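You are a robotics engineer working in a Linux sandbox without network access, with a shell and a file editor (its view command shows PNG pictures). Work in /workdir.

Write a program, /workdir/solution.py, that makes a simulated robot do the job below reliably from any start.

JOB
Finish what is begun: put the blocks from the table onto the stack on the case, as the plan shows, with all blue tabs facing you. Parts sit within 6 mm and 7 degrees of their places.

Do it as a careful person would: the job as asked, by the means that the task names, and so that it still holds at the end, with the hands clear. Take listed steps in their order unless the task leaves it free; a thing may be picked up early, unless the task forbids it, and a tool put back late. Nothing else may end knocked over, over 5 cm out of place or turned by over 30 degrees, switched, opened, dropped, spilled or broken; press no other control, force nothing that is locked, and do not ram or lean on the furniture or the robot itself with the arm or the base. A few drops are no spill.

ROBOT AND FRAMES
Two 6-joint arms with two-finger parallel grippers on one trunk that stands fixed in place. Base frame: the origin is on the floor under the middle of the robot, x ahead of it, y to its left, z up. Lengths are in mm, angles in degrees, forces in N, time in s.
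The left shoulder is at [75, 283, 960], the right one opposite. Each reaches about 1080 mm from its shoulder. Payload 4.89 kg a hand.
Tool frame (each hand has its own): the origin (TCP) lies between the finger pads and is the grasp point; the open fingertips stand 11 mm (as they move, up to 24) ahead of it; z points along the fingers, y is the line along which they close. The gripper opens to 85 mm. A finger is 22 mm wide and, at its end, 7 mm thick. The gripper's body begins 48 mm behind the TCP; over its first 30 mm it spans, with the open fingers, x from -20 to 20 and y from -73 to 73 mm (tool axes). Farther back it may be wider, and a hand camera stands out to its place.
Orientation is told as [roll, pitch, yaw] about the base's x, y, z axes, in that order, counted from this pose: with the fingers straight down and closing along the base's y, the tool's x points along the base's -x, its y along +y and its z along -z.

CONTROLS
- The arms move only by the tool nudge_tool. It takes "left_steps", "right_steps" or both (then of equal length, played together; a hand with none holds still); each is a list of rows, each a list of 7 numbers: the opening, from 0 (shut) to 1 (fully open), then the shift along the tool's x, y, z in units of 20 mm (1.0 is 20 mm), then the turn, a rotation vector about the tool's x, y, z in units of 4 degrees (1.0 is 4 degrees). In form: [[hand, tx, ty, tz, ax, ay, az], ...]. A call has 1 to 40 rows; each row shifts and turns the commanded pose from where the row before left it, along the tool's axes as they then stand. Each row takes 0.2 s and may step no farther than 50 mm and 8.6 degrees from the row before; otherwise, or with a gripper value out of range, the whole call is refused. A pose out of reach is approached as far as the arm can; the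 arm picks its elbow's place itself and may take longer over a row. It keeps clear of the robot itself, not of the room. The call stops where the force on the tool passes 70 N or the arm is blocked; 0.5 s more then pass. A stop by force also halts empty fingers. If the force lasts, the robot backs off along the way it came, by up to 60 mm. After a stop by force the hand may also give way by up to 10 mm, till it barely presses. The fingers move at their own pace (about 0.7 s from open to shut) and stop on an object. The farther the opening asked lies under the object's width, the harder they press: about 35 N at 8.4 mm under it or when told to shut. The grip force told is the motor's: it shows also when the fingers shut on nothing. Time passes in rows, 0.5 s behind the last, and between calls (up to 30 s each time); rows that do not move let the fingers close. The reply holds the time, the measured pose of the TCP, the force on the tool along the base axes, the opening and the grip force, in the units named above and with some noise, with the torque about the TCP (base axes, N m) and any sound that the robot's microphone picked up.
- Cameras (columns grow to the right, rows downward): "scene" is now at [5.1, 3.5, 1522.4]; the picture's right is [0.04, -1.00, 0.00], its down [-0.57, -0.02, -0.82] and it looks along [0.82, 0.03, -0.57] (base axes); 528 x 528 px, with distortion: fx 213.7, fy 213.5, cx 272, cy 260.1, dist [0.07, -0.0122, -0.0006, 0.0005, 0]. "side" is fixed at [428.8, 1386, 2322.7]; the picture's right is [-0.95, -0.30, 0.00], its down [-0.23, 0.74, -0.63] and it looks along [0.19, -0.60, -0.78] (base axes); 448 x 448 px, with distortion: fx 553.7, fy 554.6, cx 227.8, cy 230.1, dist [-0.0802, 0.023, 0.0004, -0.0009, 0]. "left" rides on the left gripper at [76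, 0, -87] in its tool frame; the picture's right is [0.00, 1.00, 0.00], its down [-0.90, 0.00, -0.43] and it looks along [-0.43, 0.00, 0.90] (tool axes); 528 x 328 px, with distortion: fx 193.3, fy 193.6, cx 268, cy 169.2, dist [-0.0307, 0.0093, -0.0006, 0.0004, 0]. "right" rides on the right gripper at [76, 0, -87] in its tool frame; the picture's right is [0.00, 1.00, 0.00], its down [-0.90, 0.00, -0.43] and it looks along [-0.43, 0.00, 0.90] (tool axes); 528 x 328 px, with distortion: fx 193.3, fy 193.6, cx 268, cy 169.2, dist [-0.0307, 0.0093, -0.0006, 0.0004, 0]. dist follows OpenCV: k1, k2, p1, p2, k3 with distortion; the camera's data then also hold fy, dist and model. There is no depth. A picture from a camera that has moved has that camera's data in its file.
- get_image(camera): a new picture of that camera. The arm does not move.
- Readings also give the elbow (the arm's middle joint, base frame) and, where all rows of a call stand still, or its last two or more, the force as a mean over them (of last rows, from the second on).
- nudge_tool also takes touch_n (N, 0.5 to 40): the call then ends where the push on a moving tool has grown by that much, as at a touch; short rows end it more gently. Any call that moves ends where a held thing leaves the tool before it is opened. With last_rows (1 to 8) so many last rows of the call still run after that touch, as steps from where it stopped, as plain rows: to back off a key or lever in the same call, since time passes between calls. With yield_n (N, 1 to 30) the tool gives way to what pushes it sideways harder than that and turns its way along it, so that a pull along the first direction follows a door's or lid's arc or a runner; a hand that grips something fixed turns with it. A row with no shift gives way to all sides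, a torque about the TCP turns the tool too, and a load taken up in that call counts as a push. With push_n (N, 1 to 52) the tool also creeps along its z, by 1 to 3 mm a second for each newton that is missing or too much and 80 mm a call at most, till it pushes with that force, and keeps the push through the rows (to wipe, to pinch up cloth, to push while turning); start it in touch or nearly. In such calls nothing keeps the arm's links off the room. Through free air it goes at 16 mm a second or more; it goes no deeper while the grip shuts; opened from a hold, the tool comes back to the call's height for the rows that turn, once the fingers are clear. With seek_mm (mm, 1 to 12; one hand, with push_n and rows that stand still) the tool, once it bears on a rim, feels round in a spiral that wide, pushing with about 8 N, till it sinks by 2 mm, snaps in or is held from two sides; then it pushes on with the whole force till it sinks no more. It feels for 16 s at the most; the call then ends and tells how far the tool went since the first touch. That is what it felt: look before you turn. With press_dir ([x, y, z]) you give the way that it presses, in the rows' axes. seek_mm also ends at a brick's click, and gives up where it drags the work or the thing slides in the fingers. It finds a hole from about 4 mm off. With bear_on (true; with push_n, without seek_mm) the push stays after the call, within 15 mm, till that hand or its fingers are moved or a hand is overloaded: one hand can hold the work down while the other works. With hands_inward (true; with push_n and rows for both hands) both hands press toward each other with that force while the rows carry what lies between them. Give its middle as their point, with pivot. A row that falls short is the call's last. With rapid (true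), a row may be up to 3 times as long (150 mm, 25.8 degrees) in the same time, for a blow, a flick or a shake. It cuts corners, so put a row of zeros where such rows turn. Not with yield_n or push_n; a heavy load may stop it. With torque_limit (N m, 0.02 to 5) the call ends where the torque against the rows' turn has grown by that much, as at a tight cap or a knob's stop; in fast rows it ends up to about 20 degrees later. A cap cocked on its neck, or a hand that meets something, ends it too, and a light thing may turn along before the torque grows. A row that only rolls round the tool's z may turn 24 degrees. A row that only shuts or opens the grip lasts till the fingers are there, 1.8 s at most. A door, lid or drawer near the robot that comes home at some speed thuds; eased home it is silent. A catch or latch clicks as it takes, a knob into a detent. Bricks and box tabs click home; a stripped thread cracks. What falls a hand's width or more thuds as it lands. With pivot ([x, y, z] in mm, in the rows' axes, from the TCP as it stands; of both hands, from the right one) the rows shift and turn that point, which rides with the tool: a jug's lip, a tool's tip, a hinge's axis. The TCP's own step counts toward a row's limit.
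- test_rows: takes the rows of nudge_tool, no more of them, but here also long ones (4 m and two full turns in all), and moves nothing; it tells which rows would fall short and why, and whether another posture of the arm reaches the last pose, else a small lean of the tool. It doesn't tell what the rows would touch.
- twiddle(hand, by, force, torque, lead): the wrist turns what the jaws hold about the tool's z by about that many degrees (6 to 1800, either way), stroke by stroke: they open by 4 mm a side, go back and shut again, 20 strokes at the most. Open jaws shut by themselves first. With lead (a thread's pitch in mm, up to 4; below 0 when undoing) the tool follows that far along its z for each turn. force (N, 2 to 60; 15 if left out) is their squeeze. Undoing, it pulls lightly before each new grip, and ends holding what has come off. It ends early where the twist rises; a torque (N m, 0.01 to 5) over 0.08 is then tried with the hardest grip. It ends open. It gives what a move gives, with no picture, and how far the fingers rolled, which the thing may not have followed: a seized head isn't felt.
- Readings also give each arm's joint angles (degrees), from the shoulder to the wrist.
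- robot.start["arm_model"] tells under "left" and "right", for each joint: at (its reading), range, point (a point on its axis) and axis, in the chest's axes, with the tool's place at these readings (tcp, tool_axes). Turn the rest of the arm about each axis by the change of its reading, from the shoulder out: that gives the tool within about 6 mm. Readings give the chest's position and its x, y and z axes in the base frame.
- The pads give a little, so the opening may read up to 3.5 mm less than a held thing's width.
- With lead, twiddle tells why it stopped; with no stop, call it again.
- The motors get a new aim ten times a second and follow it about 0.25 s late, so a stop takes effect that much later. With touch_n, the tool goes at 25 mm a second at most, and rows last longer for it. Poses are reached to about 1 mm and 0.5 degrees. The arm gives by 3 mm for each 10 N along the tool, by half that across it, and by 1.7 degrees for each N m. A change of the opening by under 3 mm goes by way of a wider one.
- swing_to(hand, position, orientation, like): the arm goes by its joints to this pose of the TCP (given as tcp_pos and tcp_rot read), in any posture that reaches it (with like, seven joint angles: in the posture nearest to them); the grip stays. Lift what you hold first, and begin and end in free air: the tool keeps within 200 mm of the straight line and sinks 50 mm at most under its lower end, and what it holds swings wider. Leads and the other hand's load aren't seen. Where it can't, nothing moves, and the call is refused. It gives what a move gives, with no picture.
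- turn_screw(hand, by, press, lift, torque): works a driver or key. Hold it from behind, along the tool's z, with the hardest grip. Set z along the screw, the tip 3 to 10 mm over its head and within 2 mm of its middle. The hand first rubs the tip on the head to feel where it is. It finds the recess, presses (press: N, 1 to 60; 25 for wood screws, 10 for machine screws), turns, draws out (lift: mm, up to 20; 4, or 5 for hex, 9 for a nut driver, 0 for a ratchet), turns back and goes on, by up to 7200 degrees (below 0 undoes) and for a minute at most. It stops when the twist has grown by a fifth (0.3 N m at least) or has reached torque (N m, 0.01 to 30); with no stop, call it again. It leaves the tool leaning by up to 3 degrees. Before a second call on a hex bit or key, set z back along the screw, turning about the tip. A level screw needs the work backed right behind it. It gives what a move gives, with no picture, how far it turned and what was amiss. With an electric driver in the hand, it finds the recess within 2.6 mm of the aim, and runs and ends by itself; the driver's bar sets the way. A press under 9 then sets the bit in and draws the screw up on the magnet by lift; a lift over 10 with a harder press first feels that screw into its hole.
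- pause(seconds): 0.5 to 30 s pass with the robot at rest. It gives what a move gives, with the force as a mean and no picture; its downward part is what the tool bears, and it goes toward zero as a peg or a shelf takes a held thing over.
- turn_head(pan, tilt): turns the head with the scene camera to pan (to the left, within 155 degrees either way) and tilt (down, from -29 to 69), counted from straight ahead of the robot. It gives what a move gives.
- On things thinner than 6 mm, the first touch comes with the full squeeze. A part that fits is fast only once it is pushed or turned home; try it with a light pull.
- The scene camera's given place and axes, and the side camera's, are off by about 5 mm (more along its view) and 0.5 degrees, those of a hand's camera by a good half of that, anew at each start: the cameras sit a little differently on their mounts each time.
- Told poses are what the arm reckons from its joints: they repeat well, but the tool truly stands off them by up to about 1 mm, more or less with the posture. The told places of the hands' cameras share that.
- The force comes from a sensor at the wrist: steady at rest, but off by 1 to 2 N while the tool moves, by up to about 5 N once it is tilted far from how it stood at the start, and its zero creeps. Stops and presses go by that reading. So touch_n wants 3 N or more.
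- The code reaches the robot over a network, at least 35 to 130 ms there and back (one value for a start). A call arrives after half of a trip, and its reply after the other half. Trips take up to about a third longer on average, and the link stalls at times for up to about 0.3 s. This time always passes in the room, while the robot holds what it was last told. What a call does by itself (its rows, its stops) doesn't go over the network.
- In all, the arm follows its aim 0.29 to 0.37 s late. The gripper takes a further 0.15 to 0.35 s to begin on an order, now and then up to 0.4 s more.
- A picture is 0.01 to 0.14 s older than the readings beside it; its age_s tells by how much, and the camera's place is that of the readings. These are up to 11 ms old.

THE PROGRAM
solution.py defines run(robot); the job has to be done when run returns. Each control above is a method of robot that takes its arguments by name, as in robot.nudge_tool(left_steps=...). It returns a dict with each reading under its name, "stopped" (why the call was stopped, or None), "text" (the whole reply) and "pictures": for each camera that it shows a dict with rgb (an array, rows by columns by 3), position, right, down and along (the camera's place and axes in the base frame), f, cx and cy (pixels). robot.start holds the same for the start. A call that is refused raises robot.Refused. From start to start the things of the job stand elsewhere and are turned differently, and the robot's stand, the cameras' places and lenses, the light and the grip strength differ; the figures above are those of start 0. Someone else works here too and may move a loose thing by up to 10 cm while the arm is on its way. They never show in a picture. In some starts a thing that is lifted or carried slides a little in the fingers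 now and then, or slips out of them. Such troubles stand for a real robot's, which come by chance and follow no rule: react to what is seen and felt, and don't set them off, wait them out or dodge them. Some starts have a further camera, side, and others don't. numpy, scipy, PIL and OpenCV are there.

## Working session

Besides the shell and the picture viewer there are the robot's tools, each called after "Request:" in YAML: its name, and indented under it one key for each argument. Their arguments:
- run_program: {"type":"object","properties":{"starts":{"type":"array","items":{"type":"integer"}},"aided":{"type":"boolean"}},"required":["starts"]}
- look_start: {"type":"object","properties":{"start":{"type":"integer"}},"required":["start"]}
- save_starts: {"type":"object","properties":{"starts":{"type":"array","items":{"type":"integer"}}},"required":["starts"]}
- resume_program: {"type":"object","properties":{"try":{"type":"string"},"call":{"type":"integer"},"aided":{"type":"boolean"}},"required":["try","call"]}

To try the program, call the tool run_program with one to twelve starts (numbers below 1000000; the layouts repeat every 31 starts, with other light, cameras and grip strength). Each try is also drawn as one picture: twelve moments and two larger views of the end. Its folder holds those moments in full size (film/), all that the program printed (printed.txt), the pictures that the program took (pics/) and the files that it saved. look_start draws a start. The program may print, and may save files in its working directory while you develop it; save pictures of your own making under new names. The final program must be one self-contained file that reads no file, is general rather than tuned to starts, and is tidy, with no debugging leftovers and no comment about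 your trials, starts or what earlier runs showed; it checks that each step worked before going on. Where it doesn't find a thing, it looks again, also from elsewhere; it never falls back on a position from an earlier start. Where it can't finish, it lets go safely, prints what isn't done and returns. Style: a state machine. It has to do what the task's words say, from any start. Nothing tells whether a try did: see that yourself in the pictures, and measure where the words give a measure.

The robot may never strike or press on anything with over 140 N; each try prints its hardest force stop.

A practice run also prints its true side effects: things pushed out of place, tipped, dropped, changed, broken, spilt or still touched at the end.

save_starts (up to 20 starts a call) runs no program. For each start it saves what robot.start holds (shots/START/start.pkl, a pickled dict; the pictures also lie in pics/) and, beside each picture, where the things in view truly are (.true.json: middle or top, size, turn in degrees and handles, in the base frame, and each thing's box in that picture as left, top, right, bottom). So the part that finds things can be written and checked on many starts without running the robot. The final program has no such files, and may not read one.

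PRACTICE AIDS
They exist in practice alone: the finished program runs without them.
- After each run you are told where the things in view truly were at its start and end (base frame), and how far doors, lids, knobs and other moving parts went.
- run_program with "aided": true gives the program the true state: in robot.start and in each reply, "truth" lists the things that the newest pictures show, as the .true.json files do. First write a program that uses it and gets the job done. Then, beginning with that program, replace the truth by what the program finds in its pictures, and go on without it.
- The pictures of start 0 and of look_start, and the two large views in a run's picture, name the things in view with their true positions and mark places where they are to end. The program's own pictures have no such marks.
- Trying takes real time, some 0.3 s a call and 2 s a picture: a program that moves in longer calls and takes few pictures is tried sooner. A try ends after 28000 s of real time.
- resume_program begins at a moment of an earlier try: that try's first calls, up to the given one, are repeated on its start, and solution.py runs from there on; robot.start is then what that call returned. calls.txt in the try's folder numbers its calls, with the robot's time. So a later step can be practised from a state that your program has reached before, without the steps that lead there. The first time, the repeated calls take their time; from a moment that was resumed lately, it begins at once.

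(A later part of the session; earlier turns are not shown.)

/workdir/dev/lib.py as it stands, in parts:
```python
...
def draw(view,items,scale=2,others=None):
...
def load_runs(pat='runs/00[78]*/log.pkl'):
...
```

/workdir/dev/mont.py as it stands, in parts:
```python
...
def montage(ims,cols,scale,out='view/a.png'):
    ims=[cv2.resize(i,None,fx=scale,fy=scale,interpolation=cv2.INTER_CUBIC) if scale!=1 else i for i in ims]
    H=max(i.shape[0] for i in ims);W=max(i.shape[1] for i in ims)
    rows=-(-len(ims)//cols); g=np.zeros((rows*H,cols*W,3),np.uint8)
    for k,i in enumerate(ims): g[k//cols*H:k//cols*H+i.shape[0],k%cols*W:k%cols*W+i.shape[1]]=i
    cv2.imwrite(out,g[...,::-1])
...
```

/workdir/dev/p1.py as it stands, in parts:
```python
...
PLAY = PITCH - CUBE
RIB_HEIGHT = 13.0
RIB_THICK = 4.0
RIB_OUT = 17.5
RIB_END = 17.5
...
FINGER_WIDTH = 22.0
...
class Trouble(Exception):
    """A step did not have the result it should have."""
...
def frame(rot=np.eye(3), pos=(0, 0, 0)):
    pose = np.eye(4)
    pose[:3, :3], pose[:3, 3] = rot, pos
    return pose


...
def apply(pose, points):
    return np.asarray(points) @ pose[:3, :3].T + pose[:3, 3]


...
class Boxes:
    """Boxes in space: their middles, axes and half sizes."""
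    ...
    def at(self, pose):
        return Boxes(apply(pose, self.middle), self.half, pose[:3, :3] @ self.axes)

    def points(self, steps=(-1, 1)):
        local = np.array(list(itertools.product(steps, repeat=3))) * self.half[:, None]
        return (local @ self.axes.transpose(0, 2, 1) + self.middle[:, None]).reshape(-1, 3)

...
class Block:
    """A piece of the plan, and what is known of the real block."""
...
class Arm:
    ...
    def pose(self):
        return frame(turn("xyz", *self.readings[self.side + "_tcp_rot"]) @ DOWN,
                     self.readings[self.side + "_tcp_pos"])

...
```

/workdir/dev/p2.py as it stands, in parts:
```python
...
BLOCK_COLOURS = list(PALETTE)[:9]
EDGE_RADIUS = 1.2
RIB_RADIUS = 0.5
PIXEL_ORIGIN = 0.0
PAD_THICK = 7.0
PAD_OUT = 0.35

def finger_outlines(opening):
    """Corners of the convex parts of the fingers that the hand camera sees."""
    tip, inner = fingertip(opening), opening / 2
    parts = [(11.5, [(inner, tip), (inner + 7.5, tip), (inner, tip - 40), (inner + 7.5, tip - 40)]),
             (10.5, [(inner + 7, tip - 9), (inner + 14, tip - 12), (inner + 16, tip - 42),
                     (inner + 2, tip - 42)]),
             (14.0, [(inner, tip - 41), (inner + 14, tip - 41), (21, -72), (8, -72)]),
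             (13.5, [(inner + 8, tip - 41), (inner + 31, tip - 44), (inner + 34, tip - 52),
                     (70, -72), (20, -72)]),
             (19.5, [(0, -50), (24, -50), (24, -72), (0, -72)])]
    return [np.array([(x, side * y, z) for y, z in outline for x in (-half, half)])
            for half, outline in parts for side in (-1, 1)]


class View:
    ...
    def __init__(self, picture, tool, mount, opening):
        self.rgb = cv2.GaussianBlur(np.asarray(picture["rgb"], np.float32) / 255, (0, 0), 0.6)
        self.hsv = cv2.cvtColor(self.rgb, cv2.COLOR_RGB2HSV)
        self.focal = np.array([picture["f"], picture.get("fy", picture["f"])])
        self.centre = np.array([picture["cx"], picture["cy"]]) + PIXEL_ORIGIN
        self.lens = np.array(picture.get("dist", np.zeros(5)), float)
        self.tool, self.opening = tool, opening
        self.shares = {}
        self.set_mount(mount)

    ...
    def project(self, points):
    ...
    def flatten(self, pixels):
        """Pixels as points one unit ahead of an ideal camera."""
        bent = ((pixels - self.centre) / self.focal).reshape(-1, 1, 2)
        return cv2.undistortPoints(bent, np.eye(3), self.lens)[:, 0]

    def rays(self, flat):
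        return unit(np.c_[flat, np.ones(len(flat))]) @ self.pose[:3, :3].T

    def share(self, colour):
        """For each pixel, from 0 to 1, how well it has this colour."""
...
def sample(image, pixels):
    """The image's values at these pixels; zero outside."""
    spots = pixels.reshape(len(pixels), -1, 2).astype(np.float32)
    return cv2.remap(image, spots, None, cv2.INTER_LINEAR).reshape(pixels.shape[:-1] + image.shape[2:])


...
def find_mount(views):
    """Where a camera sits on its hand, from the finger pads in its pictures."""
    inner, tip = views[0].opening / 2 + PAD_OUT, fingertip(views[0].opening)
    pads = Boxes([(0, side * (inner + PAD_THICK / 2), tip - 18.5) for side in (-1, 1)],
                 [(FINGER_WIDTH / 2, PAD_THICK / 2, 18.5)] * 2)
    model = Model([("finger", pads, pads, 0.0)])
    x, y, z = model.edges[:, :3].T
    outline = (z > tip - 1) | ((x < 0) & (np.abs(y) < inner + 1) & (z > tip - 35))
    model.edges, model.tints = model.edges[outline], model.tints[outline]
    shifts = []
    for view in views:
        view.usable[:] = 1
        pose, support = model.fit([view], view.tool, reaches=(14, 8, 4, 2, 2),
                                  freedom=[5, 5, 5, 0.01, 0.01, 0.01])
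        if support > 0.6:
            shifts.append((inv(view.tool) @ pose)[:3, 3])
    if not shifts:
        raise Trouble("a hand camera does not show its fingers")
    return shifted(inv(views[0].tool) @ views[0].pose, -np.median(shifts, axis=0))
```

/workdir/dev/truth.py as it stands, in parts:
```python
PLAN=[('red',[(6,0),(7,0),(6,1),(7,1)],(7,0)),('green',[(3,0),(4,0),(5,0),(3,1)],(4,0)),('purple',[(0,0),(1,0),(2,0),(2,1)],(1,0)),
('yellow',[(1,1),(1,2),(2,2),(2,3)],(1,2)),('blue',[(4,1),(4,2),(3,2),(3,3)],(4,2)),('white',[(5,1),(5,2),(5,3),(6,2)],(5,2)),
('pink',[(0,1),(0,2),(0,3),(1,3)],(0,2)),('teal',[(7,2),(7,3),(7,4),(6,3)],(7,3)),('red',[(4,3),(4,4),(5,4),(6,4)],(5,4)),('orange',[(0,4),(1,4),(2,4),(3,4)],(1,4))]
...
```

```bash
cd /workdir && cat dev/truth.py dev/aided.py dev/lib.py dev/mont.py dev/lay.py
```

```text
PLAN=[('red',[(6,0),(7,0),(6,1),(7,1)],(7,0)),('green',[(3,0),(4,0),(5,0),(3,1)],(4,0)),('purple',[(0,0),(1,0),(2,0),(2,1)],(1,0)),
('yellow',[(1,1),(1,2),(2,2),(2,3)],(1,2)),('blue',[(4,1),(4,2),(3,2),(3,3)],(4,2)),('white',[(5,1),(5,2),(5,3),(6,2)],(5,2)),
('pink',[(0,1),(0,2),(0,3),(1,3)],(0,2)),('teal',[(7,2),(7,3),(7,4),(6,3)],(7,3)),('red',[(4,3),(4,4),(5,4),(6,4)],(5,4)),('orange',[(0,4),(1,4),(2,4),(3,4)],(1,4))]
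def true_blocks(things):
    out=[]
    for (c,cells,tab),t in zip(PLAN,things):
        b=Block(c,cells,tab)
        R=turn('z',t['yaw'])@turn('x',t['tilt'])
        mid=(b.corners.max(0)+b.corners.min(0))/2
        b.pose=frame(R,np.array(t['centre'])-R@mid); b.stacked=t['tilt']>80
        out.append(b)
    return out
def true_stack(blocks):
    T=blocks[1].pose@inv(blocks[1].slot)
    x=round(T[0,3]/50)*50; y=round((T[1,3]-3.5*PITCH)/50)*50+3.5*PITCH
    T[:3,3]=[x,y,820+CUBE/2]
    return T
def true_room(blocks,stack,skip=()):
    bx=Boxes([[3.5*PITCH,-CUBE/2-40,0]],[[190,40,110]]).at(stack)
    for b in blocks:
        if b not in skip: bx=bx+b.solid.at(b.pose)
    return Room(740,bx)
def true_world(arms,things):
    w=World(arms); w.blocks=true_blocks(things); w.stack=true_stack(w.blocks); w.level=740.
    cx,cy=w.stack[0,3],w.stack[1,3]-131.25
    w.spots=np.array([(cx+x,cy+y) for x in range(-120,150,25) for y in range(-500,560,25)],float)
    return w

import pickle
LOG=[]
class View:
    def __init__(s,picture,pose,mount,opening): s.d=dict(picture=picture,pose=pose,opening=opening)
def run(robot):
    import contextlib,traceback
    with open('out.txt','w') as f, contextlib.redirect_stdout(f):
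        try: run2(robot)
        except Exception: traceback.print_exc(file=f)
        finally: pickle.dump(LOG,open('log.pkl','wb'))
def run2(robot):
    np.set_printoptions(precision=1,suppress=True,linewidth=200)
    rd=dict(robot.start); arms=[Arm(robot,s,rd) for s in ('left','right')]
    things=[t for t in robot.start['truth'] if 'block' in t['name']]
    w=true_world(arms,things)
    def upd(truth):
        for t in truth:
            c=[i for i,o in enumerate(things) if o['name']==t['name'] and o['size']==t['size']]
            if c: things[min(c,key=lambda i:np.linalg.norm(np.subtract(t['centre'],w.blocks[i].centre())))]=t
        for b,n in zip(w.blocks,true_blocks(things)): b.pose=n.pose
    def look(a,tag):
        r=robot.get_image(camera=a.side)
        if a.load is not None: a.load.pose=a.pose@inv(a.grasp)
        upd(r['truth'])
        LOG.append(dict(picture=r['pictures'][a.side],pose=a.pose,opening=a.opening,side=a.side,tag=tag,things=list(things),load=None if a.load is None else w.blocks.index(a.load),grasp=a.grasp))
    def O(pitch,p): return frame(turn('y',pitch)@DOWN,p)
    def park(a): a.travel(O(0,(520,a.sign*520,1080)),w.room())
    def say(a,tag): print(tag,rd['t'],a.pose[:3,3],a.force,rd[a.side+'_torque'],a.opening,rd[a.side+'_gripper_force'],[l for l in rd['text'].split('\n') if 'sound' in l or 'hear' in l])
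    for a in arms: park(a)
    for a in arms:
        for pitch,x,y,z in [(0,700,480,1100),(-35,880,420,1100),(-35,860,130,1100),(0,740,130,1100)]:
            a.travel(O(pitch,(x,a.sign*y,z)),w.room()); look(a,'survey')
        park(a)
    def take(a,b,g,tool):
        for o in arms:
            if o is not a: park(o)
        a.asked=g.opening
        a.travel(shifted(tool,-HOVER*tool[:3,2]),w.room())
        old=b.pose; look(a,'hover')
        if not near(old,b.pose,3,3): print('MOVED',b.name,apart(old,b.pose)); return False
        a.line(shifted(tool,-16*tool[:3,2]))
        print(a.line(tool,3.,touch_n=6)); say(a,'down')
        a.grip(0); say(a,'gripped'); a.load,a.grasp=b,g.pose
        print(a.shift(LIFT*UP)); a.rest(); say(a,'lifted'); look(a,'lifted')
        print('in hand',to_step(inv(b.pose)@a.pose@inv(g.pose)))
        return True
    for b in w.loose():
        while w.in_the_way(b,b.pose) or not w.tab_plan(b,b.pose):
            a,g,tool,pose=w.relay_plan(b); print('RELAY',b.name)
            if not take(a,b,g,tool): continue
            t=pose@g.pose
            a.travel(shifted(t,LIFT*UP),w.room(b)); look(a,'prelay')
            a.line(shifted(t,4*UP)); print(a.line(shifted(t,-3*UP),1.,touch_n=4)); say(a,'laid')
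            a.grip(g.opening); a.load=None; b.pose=pose; a.shift(-HOVER*t[:3,2]); look(a,'laid'); print(to_step(inv(pose)@b.pose))
    off=dict(blue=-0.6,white=0,yellow=-1.5,pink=-2.2,teal=1.5,red=0,orange=-1.2)
    while (b:=w.next_block()):
        a,g=w.tab_plan(b,b.pose); print('STACK',b.name,a.side)
        if not take(a,b,g,b.pose@g.pose): continue
        goal=w.stack@b.slot@frame(pos=(off[b.colour],-PLAY*(1 if b.colour not in('red','orange') else 2),0))
        t=goal@g.pose; H=w.headroom(b)
        a.travel(shifted(t,H*UP),w.room(b)); a.settle(shifted(t,H*UP)); a.rest(); say(a,'above'); look(a,'above')
        print('in hand',to_step(inv(b.pose)@a.pose@inv(g.pose)))
        for dy in (1,-1,2,-2,3,-3):
            st=a.shift((t[2,3]+6-a.pose[2,3])*UP,3.,touch_n=4)
            if not st: break
            say(a,'blocked '+st[:60]); a.line(shifted(t,[0,dy,a.pose[2,3]+4-t[2,3]]))
        else: return
        a.rest(); say(a,'low'); look(a,'low')
        print(a.shift(-5*UP,2.)); 
        for k in range(6):
            a.shift(-0.8*UP); f=a.rest(); say(a,'step')
            if k==0: f0=f
            if f[2]-f0[2]>2.5: break
        a.grip(12); say(a,'open'); a.load=None; b.pose=goal; b.stacked=True
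        a.shift(-BACK_OFF*t[:3,2]); look(a,'placed'); print('placed',to_step(inv(w.stack@b.slot)@b.pose))
    for a in arms: park(a)
import sys,time,glob,pickle,os
sys.path.insert(0,'/workdir/dev')
exec(''.join(open(f'/workdir/dev/{n}.py').read() for n in ('p1','p2','p3','p4','truth') if os.path.exists(f'/workdir/dev/{n}.py')))
from lay import layout
from mont import montage
np.set_printoptions(precision=2,suppress=True,linewidth=200)
def draw(view,items,scale=2,others=None):
    im=(view.rgb*255).astype(np.uint8).copy()
    im=cv2.resize(im,None,fx=scale,fy=scale,interpolation=cv2.INTER_CUBIC)
    u=cv2.resize(view.usable,None,fx=scale,fy=scale)
    cs,_=cv2.findContours((u<0.5).astype(np.uint8),cv2.RETR_LIST,cv2.CHAIN_APPROX_NONE); cv2.drawContours(im,cs,-1,(255,0,255),1)
    for bx in items:
        P=bx.points().reshape(-1,8,3)
        for p in P:
            q=((view.project(p)+0.5)*scale-0.5)
            for i in range(8):
                for k in (1,2,4):
                    if i&k==0:
                        mid=(p[i]+p[i|k])/2; d=np.linalg.norm(mid-view.eye)
                        if bx.first_hit(view.eye,unit(mid-view.eye)[None])[1][0]>d-1:
                            cv2.line(im,tuple((q[i]*16).astype(int).tolist()),tuple((q[i|k]*16).astype(int).tolist()),(255,255,0),1,cv2.LINE_AA,4)
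    return im
def load_runs(pat='runs/00[78]*/log.pkl'):
    out=[]
    for f in sorted(glob.glob(pat)):
        L=pickle.load(open(f,'rb'))
        for side in ('left','right'):
            m=find_mount([View(l['picture'],l['pose'],CAMERA_MOUNT,l['opening']) for l in L if l['tag']=='survey' and l['side']==side])
            for l in L:
                if l['side']==side: l['mount']=m; l['view']=View(l['picture'],l['pose'],m,l['opening']); l['run']=f[5:16]
        out.append(L)
    return out
import sys,pickle,cv2,numpy as np
def montage(ims,cols,scale,out='view/a.png'):
    ims=[cv2.resize(i,None,fx=scale,fy=scale,interpolation=cv2.INTER_CUBIC) if scale!=1 else i for i in ims]
    H=max(i.shape[0] for i in ims);W=max(i.shape[1] for i in ims)
    rows=-(-len(ims)//cols); g=np.zeros((rows*H,cols*W,3),np.uint8)
    for k,i in enumerate(ims): g[k//cols*H:k//cols*H+i.shape[0],k%cols*W:k%cols*W+i.shape[1]]=i
    cv2.imwrite(out,g[...,::-1])
if __name__=='__main__':
    montage([cv2.imread(f)[...,::-1] for f in sys.argv[3:]],int(sys.argv[1]),float(sys.argv[2]))
import json,glob,pickle
def layout(i):
    best=[]
    for f in glob.glob(f'/workdir/shots/{i%31}/pics/*.true.json'):
        t=[x for x in json.load(open(f))['things'] if 'block' in x['name']]
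        if len(t)>len(best): best=t
    return best
if __name__=='__main__':
    for i in range(31):
        t=layout(i); print(i,len(t),''.join(x['name'][0] for x in t),end='; ')
```

```bash
cd /workdir && cat dev/t7.py dev/t8.py dev/t9.py dev/t4.py; cat > dev/v4.py <<'E'
exec(open('/workdir/dev/lib.py').read())
L=pickle.load(open(sys.argv[1],'rb'))
montage([l['picture']['rgb'] for l in L if l['tag']=='survey'],3,1)
E
python dev/v4.py runs/008_start15/log.pkl
```

```text
exec(open('dev/lib.py').read())
A=[]
for f in sorted(glob.glob('runs/00[78]*/log.pkl')):
    L=pickle.load(open(f,'rb'))
    for side in ('left','right'):
        V=[View(l['picture'],l['pose'],CAMERA_MOUNT,l['opening']) for l in L if l['tag']=='survey' and l['side']==side]
        for v in V: v.usable[:]=1
        print(f[5:16],side,*[f"{s} {q:.2f}" for s,q in find_mount(V)])
for i in range(40):
    s=pickle.load(open(f'shots/{i}/start.pkl','rb'))
    for h in ('left','right'):
        v=View(s['pictures'][h],np.eye(4),CAMERA_MOUNT,s[h+'_opening']); v.usable[:]=1
        m,q=find_mount([v])[0]; A.append(np.r_[m,q])
A=np.array(A); print(A.mean(0),A.std(0),A.min(0),A.max(0))
ims=[]
for l in [L[0],L[8],L[12],L[14]]:
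    v=View(l['picture'],l['pose'],CAMERA_MOUNT,l['opening']); ims.append(draw(v,[],2)[300:])
montage(ims,2,0.85)
exec(open('dev/lib.py').read())
R=load_runs()
H=[l for L in R for l in L if l['tag'] in('hover',)]
def ev(show=False):
    E=[];Q=[];RM=[];ims=[]
    for l in H:
        B=true_blocks(l['things']); b=min(B[3:],key=lambda b:np.linalg.norm(b.pose[:3,3]-apply(l['pose'],[0,0,80])))
        m=Model.of((b,np.eye(4))); v=l['view']
        p,q=m.fit([v],b.pose)
        r,s,d=m.match(v,p,Boxes(),2); RM.append(np.average(np.minimum(s*s,1),weights=d)**.5)
        e=to_step(inv(b.pose)@p); Rt=l['pose'][:3,:3].T@b.pose[:3,:3]
        E.append(np.r_[Rt@e[:3],Rt@e[3:]]);Q.append(q)
        if show and len(ims)<8: ims.append(draw(v,[b.solid.at(p)],3)[200:720,560:1060])
    if show: montage(ims,4,0.95)
    E=np.array(E); return f"{E.mean(0)} {E.std(0)} q {np.mean(Q):.4f} {min(Q):.2f} rms {np.mean(RM):.4f}"
t=time.time();print(len(H),ev(True),time.time()-t)
for k,vals in dict(EDGE_RADIUS=(0.5,2),RIB_HEIGHT=(12,14),RIB_THICK=(3.5,4.5,5),RIB_OUT=(16.8,18.2),RIB_END=(16.5,18.3),CUBE=(36.3,37.1),RIB_RADIUS=(0,1)).items():
    o=globals()[k]
    for x in vals:
        globals()[k]=x; print(k,x,ev())
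    globals()[k]=o
exec(open('dev/lib.py').read())
R=load_runs()
def padmodel(op,W,th,out,dt=0):
    inner,tip=op/2+out,fingertip(op)+dt
    pads = Boxes([(0, side * (inner + th / 2), tip - 18.5) for side in (-1, 1)],[(W / 2, th / 2, 18.5)] * 2)
    model = Model([("finger", pads, pads, 0.0)])
    x, y, z = model.edges[:, :3].T
    outline = (z > tip - 1) | ((x < 0) & (np.abs(y) < inner + 1) & (z > tip - 35))
    model.edges, model.tints = model.edges[outline], model.tints[outline]
    return model
for tag,sel in (('open',lambda l:l['tag']=='survey'),('60',lambda l:l['tag'] in('hover','laid') and 55<l['opening']<70),('18',lambda l:l['tag']=='hover' and l['opening']<25)):
  for W in (17,18,19,20,22):
    E=[];RM=[]
    for L in R:
        for l in L:
            if sel(l):
                v=l['view']; v.usable[:]=1; m=padmodel(l['opening'],W,7,0.35)
                p,q=m.fit([v],v.tool,reaches=(5,3,2,2),freedom=[5,5,5,.01,.01,.01])
                r,s,d=m.match(v,p,Boxes(),2); RM.append([np.average(np.minimum(s*s,1),weights=d)**.5,q]); E.append((inv(v.tool)@p)[:3,3])
    print(tag,W,np.median(E,0),np.std(E,0),np.mean(RM,0).round(3).tolist())
ims=[]
for l in [R[0][2],R[2][3],R[1][12]]:
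    v=l['view']; v.usable[:]=1
    ims.append(draw(v,[padmodel(l['opening'],22,7,.35).solid.at(v.tool)],6)[1080:1680,(880 if l['opening']>50 else 1300):][:,:600])
montage(ims,3,1)
import sys,time; sys.path.insert(0,'dev')
exec(open('dev/p1.py').read()+open('dev/p3.py').read()); exec(open('dev/truth.py').read())
from lay import *
class Rb: start=pickle.load(open('shots/0/start.pkl','rb'))
rd=dict(Rb.start); arms=[Arm(Rb,s,rd) for s in ('left','right')]
for i in range(31):
    w=true_world(arms,layout(i))
    for b in w.loose():
        way=w.in_the_way(b,b.pose)
        if way or not w.tab_plan(b,b.pose):
            t=time.time(); n=0; p=w.relay_plan(b)
            if p: 
                a,g,tool,pose=p
                print(i,b.colour,way,b.centre().round()[:2],g.width,g.opening,a.side,'tilt',round(np.degrees(np.arccos(-tool[2,2]))),'skew',round(apart(tool,b.pose@g.pose)[1]),'gap',round(a.clearance([tool],Room(boxes=w.room(b).boxes),62)),'to',apply(pose,b.middle).round()[:2],round(time.time()-t,1))
            else: print(i,b.colour,'NONE',n)
order=[]
while (b:=w.next_block()): order.append((b.colour,w.headroom(b))); b.stacked=True
print(order)
```

View /workdir/view/a.png

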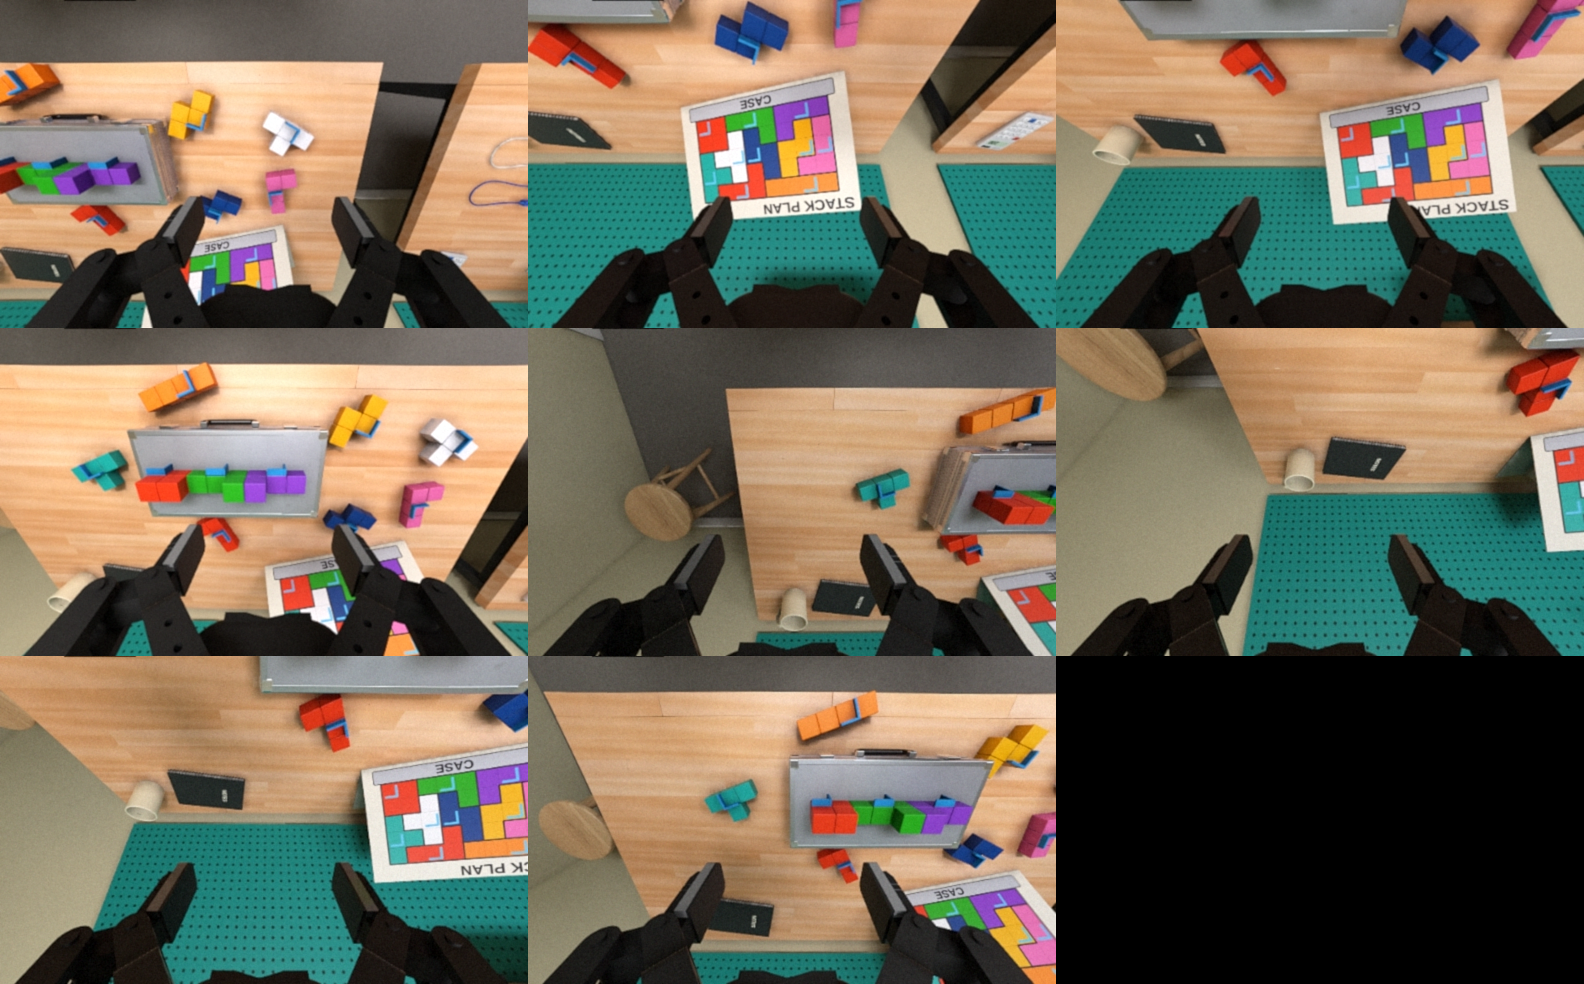

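```bash
cd /workdir && python - <<'E'
import re
p=open('dev/p2.py').read()
p=p.replace('''EDGE_RADIUS = 1.2
RIB_RADIUS = 0.5
PIXEL_ORIGIN = 0.0
PAD_THICK = 7.0
''','''EDGE_RADIUS = 2.0
PAD_WIDTH = 19.5
PAD_THICK = 7.0
''').replace(' + PIXEL_ORIGIN','').replace('RIB_RADIUS','0.0').replace('[(FINGER_WIDTH / 2, PAD_THICK','[(PAD_WIDTH / 2, PAD_THICK').replace('parts = [(11.5,','parts = [(10.5,')
open('dev/p2.py','w').write(p)
p=open('dev/p1.py').read()
p=p.replace('RIB_HEIGHT = 13.0','RIB_HEIGHT = 13.3').replace('RIB_THICK = 4.0','RIB_THICK = 4.2').replace('RIB_OUT = 17.5','RIB_OUT = 17.6')
open('dev/p1.py','w').write(p)
E
cat > dev/p2b.py <<'E'


def blobs(mask, least):
    """The pixels (column, row) of each connected patch of a mask that has at least so many."""
    labels, _ = ndimage.label(ndimage.binary_opening(mask, np.ones((3, 3))))
    sizes = np.bincount(labels.ravel())
    return [np.argwhere(labels == i)[:, ::-1] for i in np.flatnonzero(sizes >= least) if i]


def quadrangle(points):
    """Corners of the outline of these points, from its four longest sides, clockwise."""
    hull = cv2.convexHull(points.astype(np.float32))
    hull = cv2.approxPolyDP(hull, 0.004 * cv2.arcLength(hull, True), True)[:, 0]
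    ends = np.c_[hull, np.ones(len(hull))]
    lines = np.cross(ends, np.roll(ends, -1, 0))
    lines = lines[np.sort(np.argsort(np.hypot(*lines[:, :2].T))[-4:])]
    corners = np.cross(lines, np.roll(lines, -1, 0))
    return corners[:, :2] / (corners[:, 2:] + 1e-12)


def read_grid(view, corners, columns, rows):
    """The blocks drawn between these corners (from top left), if they fit such a grid."""
    square = np.float32([(0, rows), (columns, rows), (columns, 0), (0, 0)])
    warp = cv2.getPerspectiveTransform(square, np.float32(corners))
    cells = np.array(list(np.ndindex(columns, rows)))

    def pixels(*spots):
        flat = cv2.perspectiveTransform(cells[:, None] + np.array(spots), warp).reshape(-1, 2)
        return view.project(view.eye + view.rays(flat)).reshape(len(cells), -1, 2)

    inside = pixels(*itertools.product((0.42, 0.6, 0.78), (0.22, 0.4, 0.58)))
    shares = np.array([sample(view.share(c) * view.usable, inside).mean(1) for c in BLOCK_COLOURS])
    if shares.max(0).min() < 0.6:
        return []
    strokes = pixels(*[spot for t in (0.3, 0.45, 0.6) for edge in (0.14, 0.2, 0.26)
                       for spot in ((t, 1 - edge), (edge, 1 - t))])
    marked = np.linalg.norm(sample(view.rgb, strokes).mean(1) - sample(view.rgb, inside).mean(1), axis=1)
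    blocks = []
    for i, colour in enumerate(BLOCK_COLOURS):
        labels, count = ndimage.label((shares.argmax(0) == i).reshape(columns, rows))
        for label in range(1, count + 1):
            own = np.flatnonzero(labels == label)
            own = own[np.argsort(-marked[own])]
            if len(own) != 4 or marked[own[0]] < 1.5 * marked[own[1]]:
                return []
            places = [tuple(cell) for cell in cells[own].tolist()]
            blocks.append(Block(colour, places, places[0]))
    return blocks


def plans_in(view):
    """Each plan that a picture shows in full: its blocks, and its corners as flat points."""
    for pixels in blobs((view.hsv[..., 1] > 0.3) & (view.usable > 0), 1500):
        areas = [sample(view.share(colour), pixels[::20]).mean() for colour in BLOCK_COLOURS]
        corners = quadrangle(view.flatten(pixels))
        if np.sum(np.greater(areas, 0.03)) >= 4 and len(corners) == 4:
            upward = (corners + np.roll(corners, -1, 0)) @ view.pose[2, :2]
            corners = np.roll(corners, -upward.argmax(), 0)
            for columns, rows in itertools.product(range(2, 13), range(2, 9)):
                blocks = read_grid(view, corners, columns, rows) if columns * rows % 4 == 0 else []
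                if blocks:
                    yield blocks, corners


def read_plan(views):
    """The plan's blocks as most pictures show them, and a box around its board."""
    readings = [(view, *plan) for view in views for plan in plans_in(view)]
    if not readings:
        raise Trouble("the plan cannot be read")
    texts = [[(b.name, b.cells) for b in blocks] for _, blocks, _ in readings]
    view, blocks, corners = readings[texts.index(max(texts, key=texts.count))]
    columns, rows = np.max([cell for b in blocks for cell in b.cells], 0) + 1.0
    square = np.array([(0, rows, 0), (columns, rows, 0), (columns, 0, 0), (0, 0, 0)])
    _, rot, pos = cv2.solvePnP(square, corners, np.eye(3), None)

    def sheet(cell):
        return view.pose @ frame(cv2.Rodrigues(rot)[0], cell * pos[:, 0])

    def agreement(cell):
        return sum(sample(other.share(b.colour), other.project(
            apply(sheet(cell), cell * np.c_[np.add(b.cells, within), np.zeros(4)]))).sum()
            for other in views for b in blocks for within in (0.15, 0.85))

    cell = max(np.arange(15.0, 60.0), key=agreement)
    board = Boxes([(cell * columns / 2, cell * rows / 2, -8)],
                  [(cell * (columns / 2 + 0.8), cell * (rows / 2 + 1.6), 10)])
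    return blocks, board.at(sheet(cell))
E
sed -i "s/('p1','p2','p3','p4','truth')/('p1','p2','p2b','p3','p4','truth')/" dev/lib.py
cat > dev/t10.py <<'E'
exec(open('dev/lib.py').read())
R=load_runs()
want=sorted((c,sorted(cells),t) for c,cells,t in PLAN)
ims=[]
for L in R:
    V=[l['view'] for l in L if l['tag']=='survey']
    t=time.time()
    print(L[0]['run'],[[sorted((b.colour,b.cells,b.tab) for b in bl)==want for bl,c in plans_in(v)] for v in V],end=' ')
    bl,board=read_plan(V); print(board.middle,board.half,board.axes[0][:,2],round(time.time()-t,1))
    ims+=[draw(V[k],[board],1) for k in (2,3)]
montage(ims[:12],3,1)
E
python dev/t10.py
```

```text
007_start0/ [[], [True], [], [], [], [], [], []] [[1111.61  397.41  866.32]] [[201.6 172.2  10. ]] [-0.82 -0.26  0.51] 1.3
008_start15 [[], [], [], [], [], [], [], []] Traceback (most recent call last):
  File "/workdir/dev/t10.py", line 9, in <module>
    bl,board=read_plan(V); print(board.middle,board.half,board.axes[0][:,2],round(time.time()-t,1))
             ~~~~~~~~~^^^
  File "<string>", line 738, in read_plan
Trouble: the plan cannot be read
```

View /workdir/view/a.png

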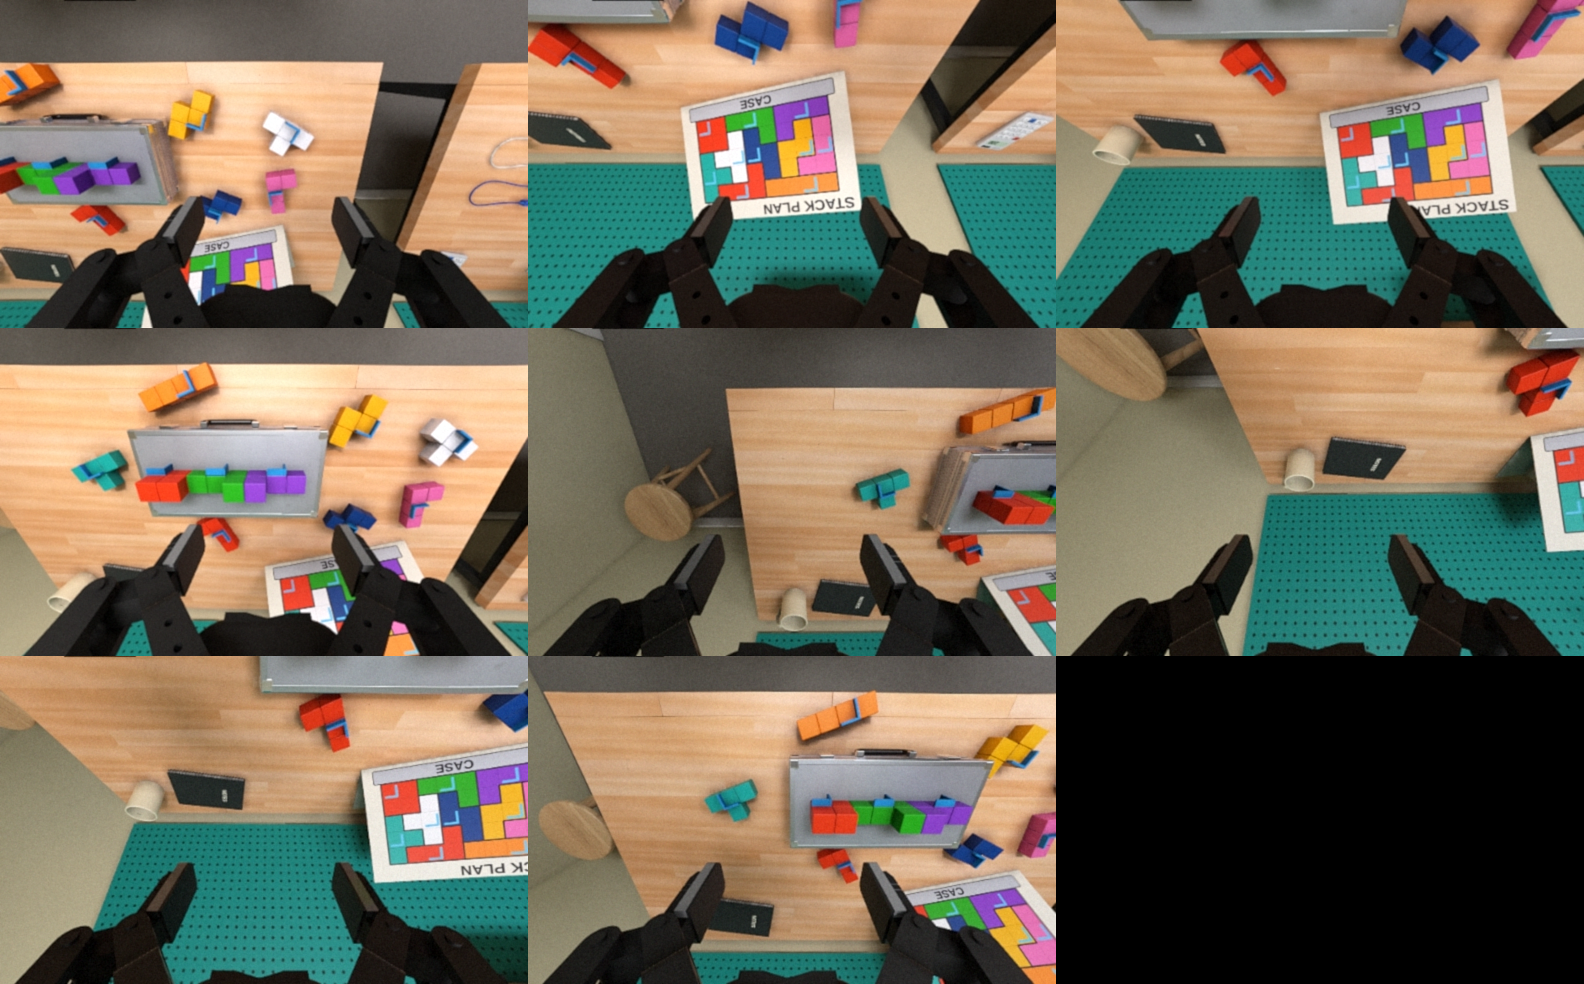

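```bash
cd /workdir && cat > dev/t11.py <<'E'
exec(open('dev/lib.py').read())
R=load_runs()
ims=[];C={}
for L in R:
    for view in [l['view'] for l in L if l['tag']=='survey'][1:3]:
      for pixels in blobs((view.hsv[..., 1] > 0.3) & (view.usable > 0), 1500):
        areas = [sample(view.share(colour), pixels[::20]).mean() for colour in BLOCK_COLOURS]
        corners = quadrangle(view.flatten(pixels))
        if np.sum(np.greater(areas, 0.03)) >= 4 and len(corners) == 4:
            upward = (corners + np.roll(corners, -1, 0)) @ view.pose[2, :2]
            corners = np.roll(corners, -upward.argmax(), 0)
            warp = cv2.getPerspectiveTransform(np.float32([(0,5),(8,5),(8,0),(0,0)]), np.float32(corners))
            g=np.stack(np.meshgrid(np.arange(-.5,8.5,1/30),np.arange(5.5,-.5,-1/30)),-1)
            px=view.project(view.eye+view.rays(cv2.perspectiveTransform(g,warp).reshape(-1,2))).reshape(g.shape)
            im=(sample(view.rgb,px)*255).astype(np.uint8); hsv=sample(view.hsv,px)
            for c,cells,t in PLAN:
                for x,y in cells: C.setdefault(c,[]).append(hsv[int((5.5-y-.4)*30),int((x+1.1)*30)])
            im[15::30,15::30]=255; ims.append(im)
montage(ims,5,1)
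for c,a in C.items(): print(c,np.percentile(a,[2,50,98],axis=0).T.round(2).tolist())
E
python dev/t11.py
```

```text
red [[5.61, 8.16, 126.93], [0.13, 0.84, 0.91], [0.37, 0.85, 1.0]]
green [[27.17, 113.6, 274.09], [0.46, 0.76, 0.83], [0.41, 0.58, 0.71]]
purple [[23.79, 275.18, 279.61], [0.46, 0.64, 0.69], [0.53, 0.69, 0.86]]
yellow [[24.04, 40.22, 262.59], [0.11, 0.86, 0.95], [0.6, 0.91, 1.0]]
blue [[26.11, 221.65, 223.52], [0.15, 0.65, 0.76], [0.39, 0.5, 0.75]]
white [[2.92, 199.72, 347.12], [0.0, 0.03, 0.5], [0.46, 0.9, 1.0]]
pink [[29.58, 331.05, 335.36], [0.33, 0.51, 0.56], [0.21, 0.89, 1.0]]
teal [[6.93, 173.67, 182.89], [0.47, 0.72, 0.81], [0.49, 0.63, 0.9]]
orange [[12.23, 26.85, 213.4], [0.18, 0.79, 0.88], [0.71, 0.96, 1.0]]
```

View /workdir/view/a.png

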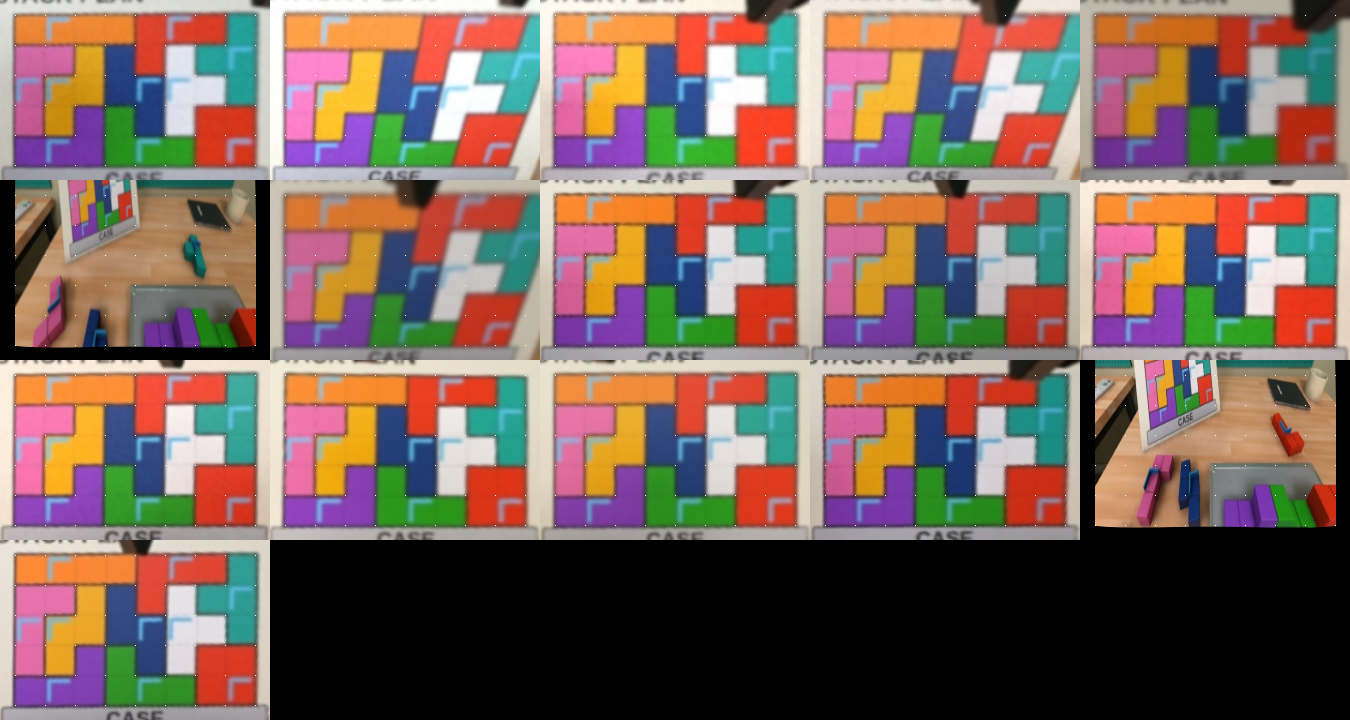

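```bash
cd /workdir && python - <<'E'
p=open('dev/p2b.py').read()
p=p.replace("ndimage.label(ndimage.binary_opening(mask, np.ones((3, 3))))","ndimage.label(mask)")
p=p.replace('''    for pixels in blobs((view.hsv[..., 1] > 0.3) & (view.usable > 0), 1500):
''','''    masks = [ndimage.binary_closing(view.hsv[..., 1] * view.usable > pale, np.ones((gap, gap)))
             for pale, gap in ((0.3, 3), (0.36, 5))]
    for pixels in itertools.chain(*(blobs(mask, 1500) for mask in masks)):
''')
p=p.replace("shares.max(0).min() < 0.6","shares.max(0).min() < 0.3")
open('dev/p2b.py','w').write(p)
E
python dev/t10.py
```

```text
007_start0/ [[], [True, True], [True, True], [], [], [], [], []] [[1111.61  397.41  866.32]] [[201.6 172.2  10. ]] [-0.82 -0.26  0.51] 1.6
008_start15 [[False], [], [True, True], [], [], [], [], []] [[1143.74  339.34  871.6 ]] [[196.8 168.1  10. ]] [-0.84 -0.23  0.5 ] 1.6
008_start16 [[], [False, False], [True], [], [], [], [True, True], []] [[1187.7   301.7   874.62]] [[196.8 168.1  10. ]] [-0.8  -0.35  0.48] 1.6
008_start18 [[], [True, True], [True, True], [], [], [], [], []] [[1155.9   322.46  865.74]] [[201.6 172.2  10. ]] [-0.84 -0.23  0.49] 1.6
008_start3/ [[], [True, True], [True, True], [], [], [], [], []] [[1104.24  337.5   866.22]] [[201.6 172.2  10. ]] [-0.85 -0.11  0.51] 1.7
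008_start33 [[], [True, True], [True, True], [], [], [], [False, False], []] [[1120.52  183.93  865.66]] [[201.6 172.2  10. ]] [-0.85 -0.13  0.5 ] 1.7
008_start39 [[], [True, True], [], [], [], [], [True], []] [[1171.08  307.76  865.58]] [[201.6 172.2  10. ]] [-0.8  -0.28  0.52] 1.7
```

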